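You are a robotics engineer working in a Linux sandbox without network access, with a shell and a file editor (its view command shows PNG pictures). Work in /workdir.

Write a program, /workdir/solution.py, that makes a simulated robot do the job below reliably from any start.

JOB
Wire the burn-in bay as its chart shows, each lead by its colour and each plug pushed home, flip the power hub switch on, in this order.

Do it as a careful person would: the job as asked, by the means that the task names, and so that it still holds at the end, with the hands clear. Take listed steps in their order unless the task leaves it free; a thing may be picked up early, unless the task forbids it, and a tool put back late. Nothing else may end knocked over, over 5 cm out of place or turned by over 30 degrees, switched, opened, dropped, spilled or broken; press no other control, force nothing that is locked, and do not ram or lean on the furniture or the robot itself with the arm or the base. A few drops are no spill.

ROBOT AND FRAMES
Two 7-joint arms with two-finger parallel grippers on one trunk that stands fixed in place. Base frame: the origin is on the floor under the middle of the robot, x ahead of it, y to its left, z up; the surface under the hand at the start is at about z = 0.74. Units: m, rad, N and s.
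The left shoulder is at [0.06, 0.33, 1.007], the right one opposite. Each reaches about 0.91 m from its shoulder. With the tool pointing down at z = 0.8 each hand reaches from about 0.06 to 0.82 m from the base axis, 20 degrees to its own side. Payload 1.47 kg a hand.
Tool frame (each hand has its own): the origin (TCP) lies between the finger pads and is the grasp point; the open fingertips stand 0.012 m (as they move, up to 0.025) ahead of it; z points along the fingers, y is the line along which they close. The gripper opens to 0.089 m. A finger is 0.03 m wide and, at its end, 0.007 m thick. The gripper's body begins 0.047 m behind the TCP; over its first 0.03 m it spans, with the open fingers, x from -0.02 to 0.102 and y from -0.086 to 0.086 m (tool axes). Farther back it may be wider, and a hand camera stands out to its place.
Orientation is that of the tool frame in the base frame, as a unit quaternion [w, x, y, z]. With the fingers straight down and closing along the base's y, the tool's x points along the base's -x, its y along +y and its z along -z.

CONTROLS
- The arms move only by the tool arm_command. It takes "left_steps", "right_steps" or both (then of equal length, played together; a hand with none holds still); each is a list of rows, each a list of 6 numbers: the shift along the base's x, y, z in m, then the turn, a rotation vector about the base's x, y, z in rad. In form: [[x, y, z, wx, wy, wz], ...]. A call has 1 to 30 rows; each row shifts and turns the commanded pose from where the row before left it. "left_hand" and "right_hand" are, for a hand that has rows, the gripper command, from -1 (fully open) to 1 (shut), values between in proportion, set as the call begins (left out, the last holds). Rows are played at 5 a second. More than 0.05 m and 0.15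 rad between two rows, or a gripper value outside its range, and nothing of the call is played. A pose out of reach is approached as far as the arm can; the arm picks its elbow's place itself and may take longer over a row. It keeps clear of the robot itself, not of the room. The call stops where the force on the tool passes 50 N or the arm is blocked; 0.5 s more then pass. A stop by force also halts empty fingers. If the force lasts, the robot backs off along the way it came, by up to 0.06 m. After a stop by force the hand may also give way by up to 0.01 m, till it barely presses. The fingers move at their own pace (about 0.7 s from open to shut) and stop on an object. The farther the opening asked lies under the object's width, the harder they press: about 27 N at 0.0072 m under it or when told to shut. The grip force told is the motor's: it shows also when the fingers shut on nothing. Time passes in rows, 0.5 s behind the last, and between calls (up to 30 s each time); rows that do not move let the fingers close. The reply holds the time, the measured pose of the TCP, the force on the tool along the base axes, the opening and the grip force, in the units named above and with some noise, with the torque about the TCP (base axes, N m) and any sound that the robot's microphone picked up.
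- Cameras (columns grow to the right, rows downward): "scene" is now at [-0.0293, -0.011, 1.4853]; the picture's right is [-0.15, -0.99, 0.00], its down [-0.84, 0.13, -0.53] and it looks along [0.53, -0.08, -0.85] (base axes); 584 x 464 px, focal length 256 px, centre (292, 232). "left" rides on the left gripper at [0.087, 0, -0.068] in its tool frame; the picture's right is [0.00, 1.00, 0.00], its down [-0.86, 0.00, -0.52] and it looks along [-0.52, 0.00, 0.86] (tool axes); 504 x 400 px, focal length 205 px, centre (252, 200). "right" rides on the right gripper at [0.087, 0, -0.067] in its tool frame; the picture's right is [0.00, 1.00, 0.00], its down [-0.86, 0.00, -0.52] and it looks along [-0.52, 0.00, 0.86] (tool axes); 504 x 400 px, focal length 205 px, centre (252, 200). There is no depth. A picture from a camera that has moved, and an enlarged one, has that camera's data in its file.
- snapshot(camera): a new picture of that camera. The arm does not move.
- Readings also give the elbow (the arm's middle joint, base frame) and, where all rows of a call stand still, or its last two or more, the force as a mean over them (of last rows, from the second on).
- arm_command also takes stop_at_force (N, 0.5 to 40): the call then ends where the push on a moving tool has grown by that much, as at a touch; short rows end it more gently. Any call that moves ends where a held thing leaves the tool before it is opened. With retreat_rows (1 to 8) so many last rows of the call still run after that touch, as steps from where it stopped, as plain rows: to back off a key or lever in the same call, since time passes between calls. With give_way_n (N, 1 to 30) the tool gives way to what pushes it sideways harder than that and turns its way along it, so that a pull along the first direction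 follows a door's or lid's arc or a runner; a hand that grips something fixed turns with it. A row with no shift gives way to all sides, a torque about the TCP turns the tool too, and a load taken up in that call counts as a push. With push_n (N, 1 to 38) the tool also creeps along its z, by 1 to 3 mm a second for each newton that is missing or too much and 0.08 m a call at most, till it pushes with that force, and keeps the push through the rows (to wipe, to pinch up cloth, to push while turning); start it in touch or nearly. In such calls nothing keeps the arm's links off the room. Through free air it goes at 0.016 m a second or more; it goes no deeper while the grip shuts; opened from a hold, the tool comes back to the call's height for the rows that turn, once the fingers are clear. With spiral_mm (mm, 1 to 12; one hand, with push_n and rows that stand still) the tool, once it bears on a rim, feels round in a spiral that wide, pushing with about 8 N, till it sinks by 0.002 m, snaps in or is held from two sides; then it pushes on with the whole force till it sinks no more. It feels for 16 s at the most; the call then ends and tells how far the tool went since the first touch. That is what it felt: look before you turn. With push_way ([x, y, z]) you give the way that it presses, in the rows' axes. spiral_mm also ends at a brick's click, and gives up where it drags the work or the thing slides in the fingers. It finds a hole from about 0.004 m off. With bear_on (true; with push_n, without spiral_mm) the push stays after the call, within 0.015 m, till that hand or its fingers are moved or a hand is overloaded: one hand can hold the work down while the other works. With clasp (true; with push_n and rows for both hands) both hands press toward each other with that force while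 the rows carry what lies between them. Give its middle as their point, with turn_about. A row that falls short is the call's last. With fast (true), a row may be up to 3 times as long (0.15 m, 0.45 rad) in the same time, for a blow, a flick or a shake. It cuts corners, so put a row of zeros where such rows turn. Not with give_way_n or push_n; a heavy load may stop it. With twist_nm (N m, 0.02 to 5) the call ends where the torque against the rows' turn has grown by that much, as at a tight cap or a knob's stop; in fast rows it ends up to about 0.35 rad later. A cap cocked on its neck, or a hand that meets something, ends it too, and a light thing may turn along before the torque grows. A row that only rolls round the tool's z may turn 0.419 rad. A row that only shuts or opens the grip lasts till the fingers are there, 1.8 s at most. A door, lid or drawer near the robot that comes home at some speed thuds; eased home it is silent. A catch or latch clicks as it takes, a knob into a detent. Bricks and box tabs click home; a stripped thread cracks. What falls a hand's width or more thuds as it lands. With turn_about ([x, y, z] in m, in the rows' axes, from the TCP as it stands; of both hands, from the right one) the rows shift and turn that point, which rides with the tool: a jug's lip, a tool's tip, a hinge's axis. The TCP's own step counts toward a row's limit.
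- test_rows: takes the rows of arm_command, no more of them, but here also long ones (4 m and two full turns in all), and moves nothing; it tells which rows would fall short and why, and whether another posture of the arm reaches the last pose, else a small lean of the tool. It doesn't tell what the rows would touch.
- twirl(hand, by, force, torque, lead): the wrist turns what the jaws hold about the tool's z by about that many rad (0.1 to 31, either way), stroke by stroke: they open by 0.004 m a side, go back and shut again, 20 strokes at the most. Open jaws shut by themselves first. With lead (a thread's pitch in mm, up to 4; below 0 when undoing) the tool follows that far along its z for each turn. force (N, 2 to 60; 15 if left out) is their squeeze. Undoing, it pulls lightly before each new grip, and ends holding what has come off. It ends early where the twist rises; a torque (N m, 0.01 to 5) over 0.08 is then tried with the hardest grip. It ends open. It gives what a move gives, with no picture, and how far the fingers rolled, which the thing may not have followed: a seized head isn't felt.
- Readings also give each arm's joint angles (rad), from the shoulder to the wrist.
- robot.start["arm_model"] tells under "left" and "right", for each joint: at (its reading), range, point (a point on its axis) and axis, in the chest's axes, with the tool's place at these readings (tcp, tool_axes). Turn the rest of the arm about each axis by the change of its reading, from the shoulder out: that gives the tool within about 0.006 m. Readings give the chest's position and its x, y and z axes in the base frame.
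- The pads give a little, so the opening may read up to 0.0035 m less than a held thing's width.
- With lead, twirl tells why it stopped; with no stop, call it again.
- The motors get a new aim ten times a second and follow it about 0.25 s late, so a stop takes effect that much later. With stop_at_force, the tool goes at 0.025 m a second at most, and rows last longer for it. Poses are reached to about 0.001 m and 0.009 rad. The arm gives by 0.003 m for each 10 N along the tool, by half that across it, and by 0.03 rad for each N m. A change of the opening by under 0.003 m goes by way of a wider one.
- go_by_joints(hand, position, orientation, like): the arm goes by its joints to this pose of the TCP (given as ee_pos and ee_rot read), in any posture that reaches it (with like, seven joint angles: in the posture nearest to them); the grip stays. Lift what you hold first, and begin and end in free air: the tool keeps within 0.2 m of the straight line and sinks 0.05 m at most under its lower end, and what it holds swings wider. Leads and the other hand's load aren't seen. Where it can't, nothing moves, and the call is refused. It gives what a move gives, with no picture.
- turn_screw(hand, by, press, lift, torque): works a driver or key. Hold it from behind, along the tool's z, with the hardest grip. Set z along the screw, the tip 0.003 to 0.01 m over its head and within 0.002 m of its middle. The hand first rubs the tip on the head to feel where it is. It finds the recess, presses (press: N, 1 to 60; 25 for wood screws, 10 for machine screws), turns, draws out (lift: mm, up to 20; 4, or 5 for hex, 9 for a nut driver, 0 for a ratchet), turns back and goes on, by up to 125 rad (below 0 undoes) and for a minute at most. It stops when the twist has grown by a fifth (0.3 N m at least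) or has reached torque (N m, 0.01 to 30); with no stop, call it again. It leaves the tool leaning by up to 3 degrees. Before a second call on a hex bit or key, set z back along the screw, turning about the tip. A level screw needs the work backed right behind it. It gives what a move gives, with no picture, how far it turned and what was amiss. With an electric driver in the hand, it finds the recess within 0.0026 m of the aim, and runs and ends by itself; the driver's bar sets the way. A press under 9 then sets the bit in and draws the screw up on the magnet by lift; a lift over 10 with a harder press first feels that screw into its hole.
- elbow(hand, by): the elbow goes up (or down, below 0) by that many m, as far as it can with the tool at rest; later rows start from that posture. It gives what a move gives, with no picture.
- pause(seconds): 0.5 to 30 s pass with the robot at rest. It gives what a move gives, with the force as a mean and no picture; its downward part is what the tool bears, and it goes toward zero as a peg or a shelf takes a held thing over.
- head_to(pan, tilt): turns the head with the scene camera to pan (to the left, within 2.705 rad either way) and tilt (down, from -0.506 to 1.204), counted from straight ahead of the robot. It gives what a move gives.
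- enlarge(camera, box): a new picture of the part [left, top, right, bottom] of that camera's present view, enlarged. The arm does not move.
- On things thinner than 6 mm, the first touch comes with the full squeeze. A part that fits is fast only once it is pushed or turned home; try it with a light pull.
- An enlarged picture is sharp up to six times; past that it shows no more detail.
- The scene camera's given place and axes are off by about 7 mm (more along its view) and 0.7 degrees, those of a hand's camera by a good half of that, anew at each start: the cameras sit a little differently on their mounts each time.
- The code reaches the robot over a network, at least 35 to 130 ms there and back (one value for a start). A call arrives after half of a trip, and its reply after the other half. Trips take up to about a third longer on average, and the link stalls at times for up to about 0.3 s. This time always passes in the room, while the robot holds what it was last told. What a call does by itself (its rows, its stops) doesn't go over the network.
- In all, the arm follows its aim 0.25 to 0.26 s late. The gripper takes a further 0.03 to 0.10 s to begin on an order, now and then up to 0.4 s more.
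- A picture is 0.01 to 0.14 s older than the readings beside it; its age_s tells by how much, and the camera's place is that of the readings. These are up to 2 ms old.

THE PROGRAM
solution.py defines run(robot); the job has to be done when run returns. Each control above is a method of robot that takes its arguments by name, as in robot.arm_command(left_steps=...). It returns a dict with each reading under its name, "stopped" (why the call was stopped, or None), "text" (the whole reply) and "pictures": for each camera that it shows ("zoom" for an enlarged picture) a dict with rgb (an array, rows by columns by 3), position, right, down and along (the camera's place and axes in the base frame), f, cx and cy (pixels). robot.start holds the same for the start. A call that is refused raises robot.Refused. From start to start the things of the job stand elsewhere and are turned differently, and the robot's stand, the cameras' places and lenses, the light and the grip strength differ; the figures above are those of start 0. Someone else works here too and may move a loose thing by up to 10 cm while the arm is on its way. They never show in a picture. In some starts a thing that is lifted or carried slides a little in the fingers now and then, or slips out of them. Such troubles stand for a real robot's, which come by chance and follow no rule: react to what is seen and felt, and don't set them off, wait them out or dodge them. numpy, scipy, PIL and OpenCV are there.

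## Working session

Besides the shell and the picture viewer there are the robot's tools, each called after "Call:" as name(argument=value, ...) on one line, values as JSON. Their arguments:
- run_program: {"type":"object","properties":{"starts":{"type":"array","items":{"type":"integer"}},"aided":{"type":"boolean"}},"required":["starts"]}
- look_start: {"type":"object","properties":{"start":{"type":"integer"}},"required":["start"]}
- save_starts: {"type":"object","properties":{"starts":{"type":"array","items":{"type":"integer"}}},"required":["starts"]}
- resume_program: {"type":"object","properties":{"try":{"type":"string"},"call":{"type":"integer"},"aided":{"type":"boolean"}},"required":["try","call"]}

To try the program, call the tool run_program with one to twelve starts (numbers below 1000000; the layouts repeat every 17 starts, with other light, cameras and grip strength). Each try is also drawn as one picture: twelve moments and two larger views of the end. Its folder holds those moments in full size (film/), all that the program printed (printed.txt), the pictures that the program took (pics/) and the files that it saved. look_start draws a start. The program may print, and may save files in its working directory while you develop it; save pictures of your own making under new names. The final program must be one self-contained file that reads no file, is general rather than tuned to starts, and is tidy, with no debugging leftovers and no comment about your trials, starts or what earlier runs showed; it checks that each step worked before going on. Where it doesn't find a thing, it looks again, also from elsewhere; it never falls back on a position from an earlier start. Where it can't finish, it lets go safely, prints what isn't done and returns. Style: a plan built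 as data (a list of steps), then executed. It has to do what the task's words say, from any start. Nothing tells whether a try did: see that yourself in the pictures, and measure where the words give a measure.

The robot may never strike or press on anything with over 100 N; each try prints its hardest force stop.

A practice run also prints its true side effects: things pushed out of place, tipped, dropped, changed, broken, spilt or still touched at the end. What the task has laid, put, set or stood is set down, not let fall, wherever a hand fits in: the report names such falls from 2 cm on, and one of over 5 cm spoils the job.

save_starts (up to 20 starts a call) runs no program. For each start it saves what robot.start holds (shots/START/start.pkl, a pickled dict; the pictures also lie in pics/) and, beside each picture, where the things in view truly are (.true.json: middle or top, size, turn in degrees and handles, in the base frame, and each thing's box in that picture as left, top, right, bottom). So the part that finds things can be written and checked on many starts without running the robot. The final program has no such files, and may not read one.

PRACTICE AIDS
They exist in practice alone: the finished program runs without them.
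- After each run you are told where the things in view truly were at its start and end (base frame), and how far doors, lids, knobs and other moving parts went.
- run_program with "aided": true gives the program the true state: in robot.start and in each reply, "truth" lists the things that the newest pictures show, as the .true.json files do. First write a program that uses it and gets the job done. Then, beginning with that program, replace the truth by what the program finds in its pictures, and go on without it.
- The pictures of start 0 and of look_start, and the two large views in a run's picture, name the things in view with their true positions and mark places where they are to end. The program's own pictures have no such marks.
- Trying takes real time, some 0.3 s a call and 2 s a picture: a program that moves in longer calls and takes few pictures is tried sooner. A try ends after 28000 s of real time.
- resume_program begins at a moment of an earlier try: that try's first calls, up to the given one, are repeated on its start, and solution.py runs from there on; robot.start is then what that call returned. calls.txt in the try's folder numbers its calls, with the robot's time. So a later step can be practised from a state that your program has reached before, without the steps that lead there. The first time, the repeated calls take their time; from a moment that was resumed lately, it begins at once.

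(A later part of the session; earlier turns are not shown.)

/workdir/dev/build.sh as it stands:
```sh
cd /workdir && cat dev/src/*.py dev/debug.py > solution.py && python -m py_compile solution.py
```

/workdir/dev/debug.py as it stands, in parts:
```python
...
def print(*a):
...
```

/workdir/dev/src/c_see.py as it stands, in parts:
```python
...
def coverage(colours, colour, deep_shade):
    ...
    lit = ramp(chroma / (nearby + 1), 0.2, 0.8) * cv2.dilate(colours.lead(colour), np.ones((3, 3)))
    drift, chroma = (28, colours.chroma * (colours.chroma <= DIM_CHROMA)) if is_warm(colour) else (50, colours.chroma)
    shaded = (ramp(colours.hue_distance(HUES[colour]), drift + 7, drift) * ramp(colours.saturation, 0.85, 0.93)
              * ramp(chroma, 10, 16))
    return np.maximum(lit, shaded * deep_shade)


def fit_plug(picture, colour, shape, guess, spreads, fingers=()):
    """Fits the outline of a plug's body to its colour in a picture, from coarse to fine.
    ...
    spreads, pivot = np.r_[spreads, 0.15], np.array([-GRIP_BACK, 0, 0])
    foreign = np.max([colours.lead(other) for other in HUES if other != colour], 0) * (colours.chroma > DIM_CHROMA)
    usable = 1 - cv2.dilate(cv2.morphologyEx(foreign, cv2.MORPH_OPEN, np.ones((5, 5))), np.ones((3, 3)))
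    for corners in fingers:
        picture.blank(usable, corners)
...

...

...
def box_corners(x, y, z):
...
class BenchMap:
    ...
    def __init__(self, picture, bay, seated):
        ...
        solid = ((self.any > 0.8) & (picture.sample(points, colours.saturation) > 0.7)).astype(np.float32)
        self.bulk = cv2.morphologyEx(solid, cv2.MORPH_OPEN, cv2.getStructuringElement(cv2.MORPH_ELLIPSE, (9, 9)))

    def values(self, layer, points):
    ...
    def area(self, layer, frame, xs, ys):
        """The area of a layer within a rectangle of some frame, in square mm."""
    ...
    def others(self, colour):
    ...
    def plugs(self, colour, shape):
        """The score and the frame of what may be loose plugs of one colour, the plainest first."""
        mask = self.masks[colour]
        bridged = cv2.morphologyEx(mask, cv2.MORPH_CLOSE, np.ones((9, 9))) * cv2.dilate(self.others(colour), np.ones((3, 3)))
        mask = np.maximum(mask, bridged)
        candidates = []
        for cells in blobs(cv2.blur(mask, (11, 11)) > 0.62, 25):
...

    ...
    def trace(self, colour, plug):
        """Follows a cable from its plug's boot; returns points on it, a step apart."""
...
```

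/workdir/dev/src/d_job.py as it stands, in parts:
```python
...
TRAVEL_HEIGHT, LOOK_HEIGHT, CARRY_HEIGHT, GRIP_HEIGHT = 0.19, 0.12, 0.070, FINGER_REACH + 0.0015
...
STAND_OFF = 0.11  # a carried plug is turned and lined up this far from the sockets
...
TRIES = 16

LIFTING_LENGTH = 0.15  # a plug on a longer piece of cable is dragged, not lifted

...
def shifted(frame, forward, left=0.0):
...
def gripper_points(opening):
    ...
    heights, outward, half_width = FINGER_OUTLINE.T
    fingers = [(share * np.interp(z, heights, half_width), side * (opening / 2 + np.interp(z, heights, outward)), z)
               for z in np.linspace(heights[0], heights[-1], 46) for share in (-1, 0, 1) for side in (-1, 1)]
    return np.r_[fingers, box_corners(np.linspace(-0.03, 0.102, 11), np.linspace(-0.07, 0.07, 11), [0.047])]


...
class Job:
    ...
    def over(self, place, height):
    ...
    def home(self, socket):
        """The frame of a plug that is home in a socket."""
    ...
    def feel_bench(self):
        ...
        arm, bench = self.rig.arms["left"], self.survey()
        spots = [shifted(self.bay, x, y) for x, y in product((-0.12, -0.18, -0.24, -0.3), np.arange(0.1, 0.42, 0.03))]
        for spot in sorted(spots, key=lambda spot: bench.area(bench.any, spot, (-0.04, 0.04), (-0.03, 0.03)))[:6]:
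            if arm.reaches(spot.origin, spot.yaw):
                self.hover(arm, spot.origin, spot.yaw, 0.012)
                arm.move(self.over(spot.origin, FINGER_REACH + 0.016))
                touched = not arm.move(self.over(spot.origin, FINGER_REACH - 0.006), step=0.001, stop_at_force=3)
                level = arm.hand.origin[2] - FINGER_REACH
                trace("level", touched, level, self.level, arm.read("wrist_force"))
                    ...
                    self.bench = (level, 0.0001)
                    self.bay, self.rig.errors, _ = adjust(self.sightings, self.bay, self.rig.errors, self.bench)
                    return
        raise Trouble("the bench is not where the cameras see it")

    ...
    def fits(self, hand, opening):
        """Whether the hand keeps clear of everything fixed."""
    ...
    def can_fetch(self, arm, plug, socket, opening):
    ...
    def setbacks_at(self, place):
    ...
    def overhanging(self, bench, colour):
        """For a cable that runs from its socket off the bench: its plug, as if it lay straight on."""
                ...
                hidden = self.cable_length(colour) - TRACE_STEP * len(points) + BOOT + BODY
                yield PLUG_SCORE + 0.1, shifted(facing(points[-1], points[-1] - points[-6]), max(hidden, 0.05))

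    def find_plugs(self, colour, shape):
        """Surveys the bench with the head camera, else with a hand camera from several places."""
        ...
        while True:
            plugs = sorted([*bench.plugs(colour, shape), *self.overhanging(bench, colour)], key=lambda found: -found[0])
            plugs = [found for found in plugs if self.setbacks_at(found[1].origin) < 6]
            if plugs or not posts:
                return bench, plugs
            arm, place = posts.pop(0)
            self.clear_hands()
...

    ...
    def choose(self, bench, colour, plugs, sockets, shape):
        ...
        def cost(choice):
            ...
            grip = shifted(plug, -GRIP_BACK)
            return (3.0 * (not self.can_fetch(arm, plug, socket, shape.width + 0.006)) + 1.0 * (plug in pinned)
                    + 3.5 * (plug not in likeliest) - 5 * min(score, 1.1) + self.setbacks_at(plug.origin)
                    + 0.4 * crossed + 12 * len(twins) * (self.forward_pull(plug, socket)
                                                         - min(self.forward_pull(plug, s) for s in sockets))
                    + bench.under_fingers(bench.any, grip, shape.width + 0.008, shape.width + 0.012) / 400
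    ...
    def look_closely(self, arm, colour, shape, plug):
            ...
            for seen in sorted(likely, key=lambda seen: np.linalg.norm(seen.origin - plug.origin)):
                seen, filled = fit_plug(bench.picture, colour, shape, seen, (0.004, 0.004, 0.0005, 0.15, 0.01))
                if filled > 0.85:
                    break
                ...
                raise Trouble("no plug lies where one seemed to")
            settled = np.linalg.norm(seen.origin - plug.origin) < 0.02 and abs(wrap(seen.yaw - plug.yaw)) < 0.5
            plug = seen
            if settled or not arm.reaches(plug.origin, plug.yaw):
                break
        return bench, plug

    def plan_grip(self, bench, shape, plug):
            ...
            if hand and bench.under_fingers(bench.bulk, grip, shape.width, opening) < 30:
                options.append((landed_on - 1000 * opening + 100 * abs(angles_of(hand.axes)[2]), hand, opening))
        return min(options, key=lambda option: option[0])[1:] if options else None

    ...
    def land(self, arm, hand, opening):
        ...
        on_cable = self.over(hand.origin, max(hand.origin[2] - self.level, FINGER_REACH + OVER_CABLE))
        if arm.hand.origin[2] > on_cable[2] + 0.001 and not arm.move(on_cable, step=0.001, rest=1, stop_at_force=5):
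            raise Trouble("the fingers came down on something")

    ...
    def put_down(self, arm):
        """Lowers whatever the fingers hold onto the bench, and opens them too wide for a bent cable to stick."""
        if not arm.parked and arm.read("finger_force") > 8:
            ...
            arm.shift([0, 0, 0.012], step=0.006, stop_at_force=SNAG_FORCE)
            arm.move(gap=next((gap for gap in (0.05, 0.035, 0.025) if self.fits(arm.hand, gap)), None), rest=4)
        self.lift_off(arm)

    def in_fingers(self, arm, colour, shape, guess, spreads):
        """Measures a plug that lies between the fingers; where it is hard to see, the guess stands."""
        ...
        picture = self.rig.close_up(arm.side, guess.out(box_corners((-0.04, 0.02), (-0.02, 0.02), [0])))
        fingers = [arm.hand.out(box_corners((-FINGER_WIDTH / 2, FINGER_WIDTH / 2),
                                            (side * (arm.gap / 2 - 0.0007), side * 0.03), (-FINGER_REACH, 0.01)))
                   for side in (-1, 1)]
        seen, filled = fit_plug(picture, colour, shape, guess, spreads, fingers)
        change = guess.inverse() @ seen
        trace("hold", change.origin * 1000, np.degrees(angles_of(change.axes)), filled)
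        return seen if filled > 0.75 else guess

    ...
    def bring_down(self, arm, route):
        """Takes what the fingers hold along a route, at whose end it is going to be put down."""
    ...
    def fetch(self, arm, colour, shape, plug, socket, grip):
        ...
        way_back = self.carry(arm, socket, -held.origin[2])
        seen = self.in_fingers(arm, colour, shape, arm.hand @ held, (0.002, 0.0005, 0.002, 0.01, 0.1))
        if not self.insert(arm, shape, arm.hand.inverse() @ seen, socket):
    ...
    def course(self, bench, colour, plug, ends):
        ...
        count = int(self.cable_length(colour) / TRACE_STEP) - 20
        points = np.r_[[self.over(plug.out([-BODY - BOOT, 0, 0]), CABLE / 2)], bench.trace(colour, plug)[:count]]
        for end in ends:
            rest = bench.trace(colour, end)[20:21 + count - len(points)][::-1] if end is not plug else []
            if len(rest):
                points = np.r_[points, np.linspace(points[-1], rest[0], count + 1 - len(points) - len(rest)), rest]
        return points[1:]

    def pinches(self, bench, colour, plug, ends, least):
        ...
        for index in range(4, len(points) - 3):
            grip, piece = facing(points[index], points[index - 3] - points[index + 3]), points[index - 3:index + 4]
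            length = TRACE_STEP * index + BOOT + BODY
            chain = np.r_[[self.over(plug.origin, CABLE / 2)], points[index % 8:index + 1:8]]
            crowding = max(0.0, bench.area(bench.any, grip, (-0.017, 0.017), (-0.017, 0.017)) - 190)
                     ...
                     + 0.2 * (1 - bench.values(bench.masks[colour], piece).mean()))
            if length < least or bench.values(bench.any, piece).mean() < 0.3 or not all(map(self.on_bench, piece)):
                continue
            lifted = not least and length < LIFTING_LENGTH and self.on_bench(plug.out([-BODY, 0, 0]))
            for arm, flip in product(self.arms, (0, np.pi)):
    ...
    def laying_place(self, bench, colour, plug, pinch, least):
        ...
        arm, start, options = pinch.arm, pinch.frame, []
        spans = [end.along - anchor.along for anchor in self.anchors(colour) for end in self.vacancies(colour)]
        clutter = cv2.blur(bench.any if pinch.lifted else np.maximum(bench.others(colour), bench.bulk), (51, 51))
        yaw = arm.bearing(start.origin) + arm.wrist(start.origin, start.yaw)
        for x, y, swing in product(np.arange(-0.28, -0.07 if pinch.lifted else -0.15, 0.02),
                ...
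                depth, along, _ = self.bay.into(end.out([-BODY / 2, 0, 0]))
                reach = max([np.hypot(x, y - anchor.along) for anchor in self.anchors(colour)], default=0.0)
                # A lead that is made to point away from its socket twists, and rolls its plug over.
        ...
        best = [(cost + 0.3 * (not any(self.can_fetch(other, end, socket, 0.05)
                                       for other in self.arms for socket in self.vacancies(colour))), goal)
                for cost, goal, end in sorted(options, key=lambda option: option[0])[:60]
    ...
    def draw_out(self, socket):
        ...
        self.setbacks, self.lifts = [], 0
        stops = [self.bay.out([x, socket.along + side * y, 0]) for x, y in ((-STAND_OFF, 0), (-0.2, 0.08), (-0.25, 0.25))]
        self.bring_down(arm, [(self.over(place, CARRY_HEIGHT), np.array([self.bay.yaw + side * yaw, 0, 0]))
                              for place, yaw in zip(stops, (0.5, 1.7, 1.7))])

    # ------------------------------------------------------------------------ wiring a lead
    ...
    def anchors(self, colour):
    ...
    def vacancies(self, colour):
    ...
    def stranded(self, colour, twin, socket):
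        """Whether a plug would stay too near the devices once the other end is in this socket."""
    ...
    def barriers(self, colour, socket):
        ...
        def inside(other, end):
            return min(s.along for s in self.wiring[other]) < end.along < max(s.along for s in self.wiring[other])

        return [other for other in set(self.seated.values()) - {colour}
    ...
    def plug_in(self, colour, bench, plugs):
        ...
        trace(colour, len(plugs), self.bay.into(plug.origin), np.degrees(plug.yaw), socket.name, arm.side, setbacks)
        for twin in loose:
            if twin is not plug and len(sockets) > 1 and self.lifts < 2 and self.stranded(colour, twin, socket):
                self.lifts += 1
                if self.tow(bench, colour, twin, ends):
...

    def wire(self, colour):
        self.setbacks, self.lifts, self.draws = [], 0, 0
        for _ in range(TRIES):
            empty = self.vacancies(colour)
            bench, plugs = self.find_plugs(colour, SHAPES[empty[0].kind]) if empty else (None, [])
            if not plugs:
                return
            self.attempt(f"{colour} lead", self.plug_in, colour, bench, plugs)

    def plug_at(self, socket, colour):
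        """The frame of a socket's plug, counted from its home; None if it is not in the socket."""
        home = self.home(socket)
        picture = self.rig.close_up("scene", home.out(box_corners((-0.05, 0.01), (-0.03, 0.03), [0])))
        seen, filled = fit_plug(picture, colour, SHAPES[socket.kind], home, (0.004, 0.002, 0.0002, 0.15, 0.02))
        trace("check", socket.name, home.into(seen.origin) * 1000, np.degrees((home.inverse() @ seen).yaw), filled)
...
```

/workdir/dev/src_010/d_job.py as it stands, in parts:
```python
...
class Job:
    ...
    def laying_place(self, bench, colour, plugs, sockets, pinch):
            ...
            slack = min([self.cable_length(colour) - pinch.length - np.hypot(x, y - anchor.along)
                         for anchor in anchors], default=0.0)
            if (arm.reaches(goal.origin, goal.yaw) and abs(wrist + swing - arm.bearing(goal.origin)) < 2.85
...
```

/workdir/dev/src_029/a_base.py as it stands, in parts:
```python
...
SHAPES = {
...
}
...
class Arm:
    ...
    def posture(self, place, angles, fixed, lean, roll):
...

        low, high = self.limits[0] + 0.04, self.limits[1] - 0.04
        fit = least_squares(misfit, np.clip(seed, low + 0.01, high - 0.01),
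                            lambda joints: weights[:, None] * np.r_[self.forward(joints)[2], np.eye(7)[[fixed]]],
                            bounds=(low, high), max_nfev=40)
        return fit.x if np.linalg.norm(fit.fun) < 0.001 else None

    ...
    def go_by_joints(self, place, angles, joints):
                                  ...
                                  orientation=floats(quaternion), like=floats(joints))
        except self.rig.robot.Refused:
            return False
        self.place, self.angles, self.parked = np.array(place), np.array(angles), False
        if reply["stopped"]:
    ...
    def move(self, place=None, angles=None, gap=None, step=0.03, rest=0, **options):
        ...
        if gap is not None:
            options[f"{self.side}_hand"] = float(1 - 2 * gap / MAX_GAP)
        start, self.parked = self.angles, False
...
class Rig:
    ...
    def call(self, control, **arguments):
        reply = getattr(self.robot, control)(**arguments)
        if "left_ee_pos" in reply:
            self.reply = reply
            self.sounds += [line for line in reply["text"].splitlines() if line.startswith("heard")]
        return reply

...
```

```bash
cd /workdir && cp -r dev/src dev/src_032 && python - <<'E'
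def sub(f,a,b):
    s=open(f).read();assert s.count(a)==1,(s.count(a),a);open(f,'w').write(s.replace(a,b))
a='dev/src/a_base.py';b='dev/src/b_bay.py';c='dev/src/c_see.py';d='dev/src/d_job.py'

# ---- a_base
sub(a,'''        low, high = self.limits[0] + 0.04, self.limits[1] - 0.04
        fit = least_squares(misfit, np.clip(seed, low + 0.01, high - 0.01),
                            lambda joints: weights[:, None] * np.r_[self.forward(joints)[2], np.eye(7)[[fixed]]],
                            bounds=(low, high), max_nfev=40)
''','''        def slopes(joints):
            return weights[:, None] * np.r_[self.forward(joints)[2], np.eye(7)[[fixed]]]

        low, high = self.limits[0] + 0.04, self.limits[1] - 0.04
        fit = least_squares(misfit, np.clip(seed, low + 0.01, high - 0.01), slopes, (low, high), max_nfev=40)
''')
sub(a,'''        except self.rig.robot.Refused:
            return False
''','''        except Trouble:
            return False
''')
sub(a,'''        reply = getattr(self.robot, control)(**arguments)
''','''        try:
            reply = getattr(self.robot, control)(**arguments)
        except self.robot.Refused as refusal:
            raise Trouble(f"{control} was refused ({refusal})") from refusal
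''')
sub(a,'float(1 - 2 * gap / MAX_GAP)','float(1 - 2 * min(gap / MAX_GAP, 1.0))')

# ---- c_see
sub(c,'''    drift, chroma = (28, colours.chroma * (colours.chroma <= DIM_CHROMA)) if is_warm(colour) else (50, colours.chroma)
    shaded = (ramp(colours.hue_distance(HUES[colour]), drift + 7, drift) * ramp(colours.saturation, 0.85, 0.93)
              * ramp(chroma, 10, 16))
''','''    drift, brightest = (28, DIM_CHROMA) if is_warm(colour) else (50, np.inf)
    shaded = (ramp(colours.hue_distance(HUES[colour]), drift + 7, drift)
              * ramp(colours.saturation, 0.85, 0.93)
              * ramp(colours.chroma, 10, 16) * (colours.chroma <= brightest))
''')
sub(c,'''    foreign = np.max([colours.lead(other) for other in HUES if other != colour], 0) * (colours.chroma > DIM_CHROMA)
''','''    foreign = np.max([colours.lead(other) for other in HUES if other != colour], 0)
    foreign = foreign * (colours.chroma > DIM_CHROMA)
''')
sub(c,'''        self.bulk = cv2.morphologyEx(solid, cv2.MORPH_OPEN, cv2.getStructuringElement(cv2.MORPH_ELLIPSE, (9, 9)))
''','''        disc = cv2.getStructuringElement(cv2.MORPH_ELLIPSE, (9, 9))
        self.bulk = cv2.morphologyEx(solid, cv2.MORPH_OPEN, disc)  # what is thicker than a cable
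''')
sub(c,'''        mask = self.masks[colour]
        bridged = cv2.morphologyEx(mask, cv2.MORPH_CLOSE, np.ones((9, 9))) * cv2.dilate(self.others(colour), np.ones((3, 3)))
        mask = np.maximum(mask, bridged)
''','''        mask, covered = self.masks[colour], cv2.dilate(self.others(colour), np.ones((3, 3)))
        mask = np.maximum(mask, cv2.morphologyEx(mask, cv2.MORPH_CLOSE, np.ones((9, 9))) * covered)
''')

# ---- d_job
sub(d,'''    fingers = [(share * np.interp(z, heights, half_width), side * (opening / 2 + np.interp(z, heights, outward)), z)
               for z in np.linspace(heights[0], heights[-1], 46) for share in (-1, 0, 1) for side in (-1, 1)]
''','''    fingers = [(share * np.interp(z, heights, half_width),
                side * (opening / 2 + np.interp(z, heights, outward)), z)
               for z in np.linspace(heights[0], heights[-1], 46) for share in (-1, 0, 1) for side in (-1, 1)]
''')
sub(d,'''        spots = [shifted(self.bay, x, y) for x, y in product((-0.12, -0.18, -0.24, -0.3), np.arange(0.1, 0.42, 0.03))]
        for spot in sorted(spots, key=lambda spot: bench.area(bench.any, spot, (-0.04, 0.04), (-0.03, 0.03)))[:6]:
''','''        spots = [shifted(self.bay, x, y)
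                 for x in (-0.12, -0.18, -0.24, -0.3) for y in np.arange(0.1, 0.42, 0.03)]
        spots.sort(key=lambda spot: bench.area(bench.any, spot, (-0.04, 0.04), (-0.03, 0.03)))
        for spot in spots[:6]:
''')
sub(d,'''                touched = not arm.move(self.over(spot.origin, FINGER_REACH - 0.006), step=0.001, stop_at_force=3)
''','''                touched = not arm.shift([0, 0, -0.022], step=0.001, stop_at_force=3)
''')
sub(d,'''                    self.bay, self.rig.errors, _ = adjust(self.sightings, self.bay, self.rig.errors, self.bench)
''','''                    self.bay, self.rig.errors, _ = adjust(self.sightings, self.bay, self.rig.errors,
                                                          self.bench)
''')
sub(d,'''                yield PLUG_SCORE + 0.1, shifted(facing(points[-1], points[-1] - points[-6]), max(hidden, 0.05))
''','''                edge = facing(points[-1], points[-1] - points[-6])
                yield PLUG_SCORE + 0.1, shifted(edge, max(hidden, 0.05))
''')
sub(d,'''            plugs = sorted([*bench.plugs(colour, shape), *self.overhanging(bench, colour)], key=lambda found: -found[0])
            plugs = [found for found in plugs if self.setbacks_at(found[1].origin) < 6]
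            if plugs or not posts:
                return bench, plugs
''','''            plugs = [(score, plug) for score, plug in (*bench.plugs(colour, shape),
                                                       *self.overhanging(bench, colour))
                     if self.setbacks_at(plug.origin) < 6]
            if plugs or not posts:
                return bench, sorted(plugs, key=lambda found: -found[0])
''')
sub(d,'''            return (3.0 * (not self.can_fetch(arm, plug, socket, shape.width + 0.006)) + 1.0 * (plug in pinned)
                    + 3.5 * (plug not in likeliest) - 5 * min(score, 1.1) + self.setbacks_at(plug.origin)
''','''            return (3.0 * (not self.can_fetch(arm, plug, socket, shape.width + 0.006))
                    + 3.5 * (plug not in likeliest) - 5 * min(score, 1.1)
                    + 1.0 * (plug in pinned) + self.setbacks_at(plug.origin)
''')
sub(d,'''                seen, filled = fit_plug(bench.picture, colour, shape, seen, (0.004, 0.004, 0.0005, 0.15, 0.01))
''','''                seen, filled = fit_plug(bench.picture, colour, shape, seen, SPREADS["on the bench"])
''')
sub(d,'''            settled = np.linalg.norm(seen.origin - plug.origin) < 0.02 and abs(wrap(seen.yaw - plug.yaw)) < 0.5
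            plug = seen
            if settled or not arm.reaches(plug.origin, plug.yaw):
                break
''','''            change, plug = plug.inverse() @ seen, seen
            settled = np.linalg.norm(change.origin) < 0.02 and abs(change.yaw) < 0.5
            if settled or not arm.reaches(plug.origin, plug.yaw):
                break
''')
sub(d,'''                options.append((landed_on - 1000 * opening + 100 * abs(angles_of(hand.axes)[2]), hand, opening))
''','''                lean = abs(angles_of(hand.axes)[2])
                options.append((landed_on - 1000 * opening + 100 * lean, hand, opening))
''')
sub(d,'''        if arm.hand.origin[2] > on_cable[2] + 0.001 and not arm.move(on_cable, step=0.001, rest=1, stop_at_force=5):
''','''        short = arm.hand.origin[2] > on_cable[2] + 0.001
        if short and not arm.move(on_cable, step=0.001, rest=1, stop_at_force=5):
''')
sub(d,'''"""Lowers whatever the fingers hold onto the bench, and opens them too wide for a bent cable to stick."""''',
'''"""Lowers what the fingers hold onto the bench, and opens them too wide for a cable to stick."""''')
sub(d,'''            arm.move(gap=next((gap for gap in (0.05, 0.035, 0.025) if self.fits(arm.hand, gap)), None), rest=4)
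''','''            widest = next((gap for gap in (0.05, 0.035, 0.025) if self.fits(arm.hand, gap)), None)
            arm.move(gap=widest, rest=4)
''')
sub(d,'''    def in_fingers(self, arm, colour, shape, guess, spreads):''','''    def in_fingers(self, arm, colour, shape, guess):''')
sub(d,'''        fingers = [arm.hand.out(box_corners((-FINGER_WIDTH / 2, FINGER_WIDTH / 2),
                                            (side * (arm.gap / 2 - 0.0007), side * 0.03), (-FINGER_REACH, 0.01)))
                   for side in (-1, 1)]
        seen, filled = fit_plug(picture, colour, shape, guess, spreads, fingers)
        change = guess.inverse() @ seen
        trace("hold", change.origin * 1000, np.degrees(angles_of(change.axes)), filled)
''','''        finger = box_corners((-FINGER_WIDTH / 2, FINGER_WIDTH / 2), (arm.gap / 2 - 0.0007, 0.03),
                             (-FINGER_REACH, 0.01))
        fingers = [arm.hand.out(finger * [1, side, 1]) for side in (-1, 1)]
        seen, filled = fit_plug(picture, colour, shape, guess, SPREADS["in the fingers"], fingers)
        trace("hold", (guess.inverse() @ seen).origin * 1000, np.degrees(angles_of((guess.inverse() @ seen).axes)), filled)
''')
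sub(d,'''arm.hand @ held, (0.002, 0.0005, 0.002, 0.01, 0.1))''','''arm.hand @ held)''')
sub(d,'''home, (0.004, 0.002, 0.0002, 0.15, 0.02))''','''home, SPREADS["in a socket"])''')
sub(d,'''LIFTING_LENGTH = 0.15''','''# How far a plug may be from where it is expected: in x, y, z, yaw and pitch.
SPREADS = {"on the bench": (0.004, 0.004, 0.0005, 0.15, 0.01),
           "in the fingers": (0.002, 0.0005, 0.002, 0.01, 0.1),
           "in a socket": (0.004, 0.002, 0.0002, 0.15, 0.02)}

LIFTING_LENGTH = 0.15''')
sub(d,'''        points = np.r_[[self.over(plug.out([-BODY - BOOT, 0, 0]), CABLE / 2)], bench.trace(colour, plug)[:count]]
''','''        boot = self.over(plug.out([-BODY - BOOT, 0, 0]), CABLE / 2)
        points = np.r_[[boot], bench.trace(colour, plug)[:count]]
''')
sub(d,'''                points = np.r_[points, np.linspace(points[-1], rest[0], count + 1 - len(points) - len(rest)), rest]
''','''                hidden = np.linspace(points[-1], rest[0], count + 1 - len(points) - len(rest))
                points = np.r_[points, hidden, rest]
''')
sub(d,'''            grip, piece = facing(points[index], points[index - 3] - points[index + 3]), points[index - 3:index + 4]
            length = TRACE_STEP * index + BOOT + BODY
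''','''            piece, length = points[index - 3:index + 4], TRACE_STEP * index + BOOT + BODY
            seen = bench.values(bench.any, piece).mean() >= 0.3 and all(map(self.on_bench, piece))
            if length < least or not seen:
                continue
            grip = facing(points[index], piece[0] - piece[-1])
''')
sub(d,'''            if length < least or bench.values(bench.any, piece).mean() < 0.3 or not all(map(self.on_bench, piece)):
                continue
''','')
sub(d,'''        spans = [end.along - anchor.along for anchor in self.anchors(colour) for end in self.vacancies(colour)]
        clutter = cv2.blur(bench.any if pinch.lifted else np.maximum(bench.others(colour), bench.bulk), (51, 51))
''','''        anchors, vacancies = self.anchors(colour), self.vacancies(colour)
        spans = [vacancy.along - anchor.along for anchor in anchors for vacancy in vacancies]
        in_the_way = bench.any if pinch.lifted else np.maximum(bench.others(colour), bench.bulk)
        clutter = cv2.blur(in_the_way, (51, 51))
''')
sub(d,'''for anchor in self.anchors(colour)], default=0.0)''','''for anchor in anchors], default=0.0)''')
sub(d,'''for other in self.arms for socket in self.vacancies(colour))), goal)''','''for other in self.arms for socket in vacancies)), goal)''')
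sub(d,'''        stops = [self.bay.out([x, socket.along + side * y, 0]) for x, y in ((-STAND_OFF, 0), (-0.2, 0.08), (-0.25, 0.25))]
        self.bring_down(arm, [(self.over(place, CARRY_HEIGHT), np.array([self.bay.yaw + side * yaw, 0, 0]))
                              for place, yaw in zip(stops, (0.5, 1.7, 1.7))])
''','''        stops = ((-STAND_OFF, 0.0, 0.5), (-0.2, 0.08, 1.7), (-0.25, 0.25, 1.7))
        self.bring_down(arm, [(self.over(self.home(socket).out([x, side * y, 0]), CARRY_HEIGHT),
                               np.array([self.bay.yaw + side * yaw, 0, 0])) for x, y, yaw in stops])
''')
sub(d,'''            return min(s.along for s in self.wiring[other]) < end.along < max(s.along for s in self.wiring[other])
''','''            right, left = sorted(s.along for s in self.wiring[other])
            return right < end.along < left
''')
sub(d,'''        for twin in loose:
            if twin is not plug and len(sockets) > 1 and self.lifts < 2 and self.stranded(colour, twin, socket):
''','''        for twin in loose if len(sockets) > 1 else ():
            if twin is not plug and self.lifts < 2 and self.stranded(colour, twin, socket):
''')
sub(d,'''    def wire(self, colour):
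        self.setbacks, self.lifts, self.draws = [], 0, 0
        for _ in range(TRIES):
            empty = self.vacancies(colour)
            bench, plugs = self.find_plugs(colour, SHAPES[empty[0].kind]) if empty else (None, [])
            if not plugs:
                return
            self.attempt(f"{colour} lead", self.plug_in, colour, bench, plugs)
''','''    def wire(self, colour):
        """Works on a lead until both plugs are in. One that resists is left to the final check."""
        self.setbacks, self.lifts, self.draws = [], 0, 0
        for _ in range(TRIES):
            empty = self.vacancies(colour)
            bench, plugs = self.find_plugs(colour, SHAPES[empty[0].kind]) if empty else (None, [])
            if not plugs:
                break
            self.attempt(f"{colour} lead", self.plug_in, colour, bench, plugs)
        for socket in self.vacancies(colour):
            print(f"{colour} lead: {socket.name} is still empty")
''')
E
sh dev/final.sh; awk 'length>110{print FNR" ("length"): "$0}' solution.py; wc -l solution.py; cat dev/env.py | head -30; python dev/t_plan.py 029_start69,258,orange,pygr,0.104 027_start66,197,green,py,0 027_start66,237,green,py,0 | grep tow; python dev/t_side.py | head -8
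```

```text
1627 solution.py
import sys,glob,time,json,pickle;sys.path.insert(0,'/workdir/dev')
from pic import load
exec(''.join(open(f).read() for f in sorted(glob.glob('/workdir/dev/src/*.py'))))
np.set_printoptions(precision=4,suppress=True,linewidth=200)
KIND={'purple':'usb','yellow':'net','green':'net','red':'power','orange':'power'}
COL={'purple':(160,60,255),'yellow':(255,230,0),'green':(0,220,60),'red':(255,0,0),'orange':(255,140,0)}
def drawmap(m,plugs=(),traces=()):
    im=np.zeros(m.any.shape+(3,),np.float32)+40
    for c in HUES: im+=m.masks[c][...,None]*np.array(COL[c])*0.8
    im=np.clip(im,0,255).astype(np.uint8)
    px=lambda p:tuple(int(round(v)) for v in m.frame.into(p)[:2]/m.CELL)
    for f in plugs: cv2.arrowedLine(im,px(f.out([-BODY,0,0])),px(f.out([0.015,0,0])),(255,255,255),1,tipLength=0.2)
    for t in traces:
        for p in t[::2]: cv2.circle(im,px(p),1,(0,255,255),-1)
    return np.ascontiguousarray(im.transpose(1,0,2)[::-1,::-1])
def drawfit(pic,fr,shape):
    im=(255*(pic.rgb/255)**0.7).astype(np.uint8)
    for part in plug_parts(shape):
        cv2.polylines(im,[cv2.convexHull(np.round(pic.project(fr.out(part))*16).astype(np.int32))],True,(0,255,255),1,cv2.LINE_AA,4)
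    return im
def logtext(run):
    fs=glob.glob(f'/workdir/runs/{run}/trace.txt')+glob.glob(f'/workdir/runs/{run}/*/trace.txt')+[f'/workdir/runs/{run}/printed.txt']
    return open(fs[0]).read()
   [-0.2346  0.0885 -0.032 ] white computer 12 V right tow 0.19 False [-0.1986 -0.1007 -0.036 ] right [-0.28   0.38  -0.036] 0.2
   [-0.043  -0.0425 -0.032 ] white computer NET right tow 0.122 True [-0.124 -0.138 -0.036] right [-0.14  -0.13  -0.036] 0.4
   [-0.091  -0.0499 -0.032 ] white computer NET right tow 0.138 True [-0.1965 -0.1387 -0.036 ] right [-0.2   -0.07  -0.036] 0.4
027_start63 563 green ['true green plug [ 0.313 -0.161  0.747] -161 90 in hand [  21']
     1.23 [(array([ 0.3136, -0.1548,  0.7462]), 1.0), (array([ 0.3132, -0.1548,  0.7459]), 0.0)]
027_start63 622 green ['true green plug [ 0.333 -0.133  0.747] -53 90 in hand [   3.']
     1.23 [(array([ 0.3137, -0.1217,  0.7461]), 1.0), (array([ 0.3131, -0.1216,  0.7459]), 0.0)]
027_start63 647 green ['true green plug [ 0.373 -0.103  0.747] -39 90 in hand [  -3.']
     1.25 [(array([ 0.352 , -0.0924,  0.7461]), 1.0), (array([ 0.3515, -0.0923,  0.7459]), 0.0)]
029_start80 81 purple ['true purple plug [0.434 0.043 0.749] 175 87 in hand [   4.94']
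     1.12 [(array([0.447 , 0.031 , 0.7448]), 1.0), (array([0.4469, 0.0294, 0.7447]), 0.0)]
```

```bash
cd /workdir && sh dev/build.sh && cp -r dev/src dev/src_033
```

```text
(no output)
```

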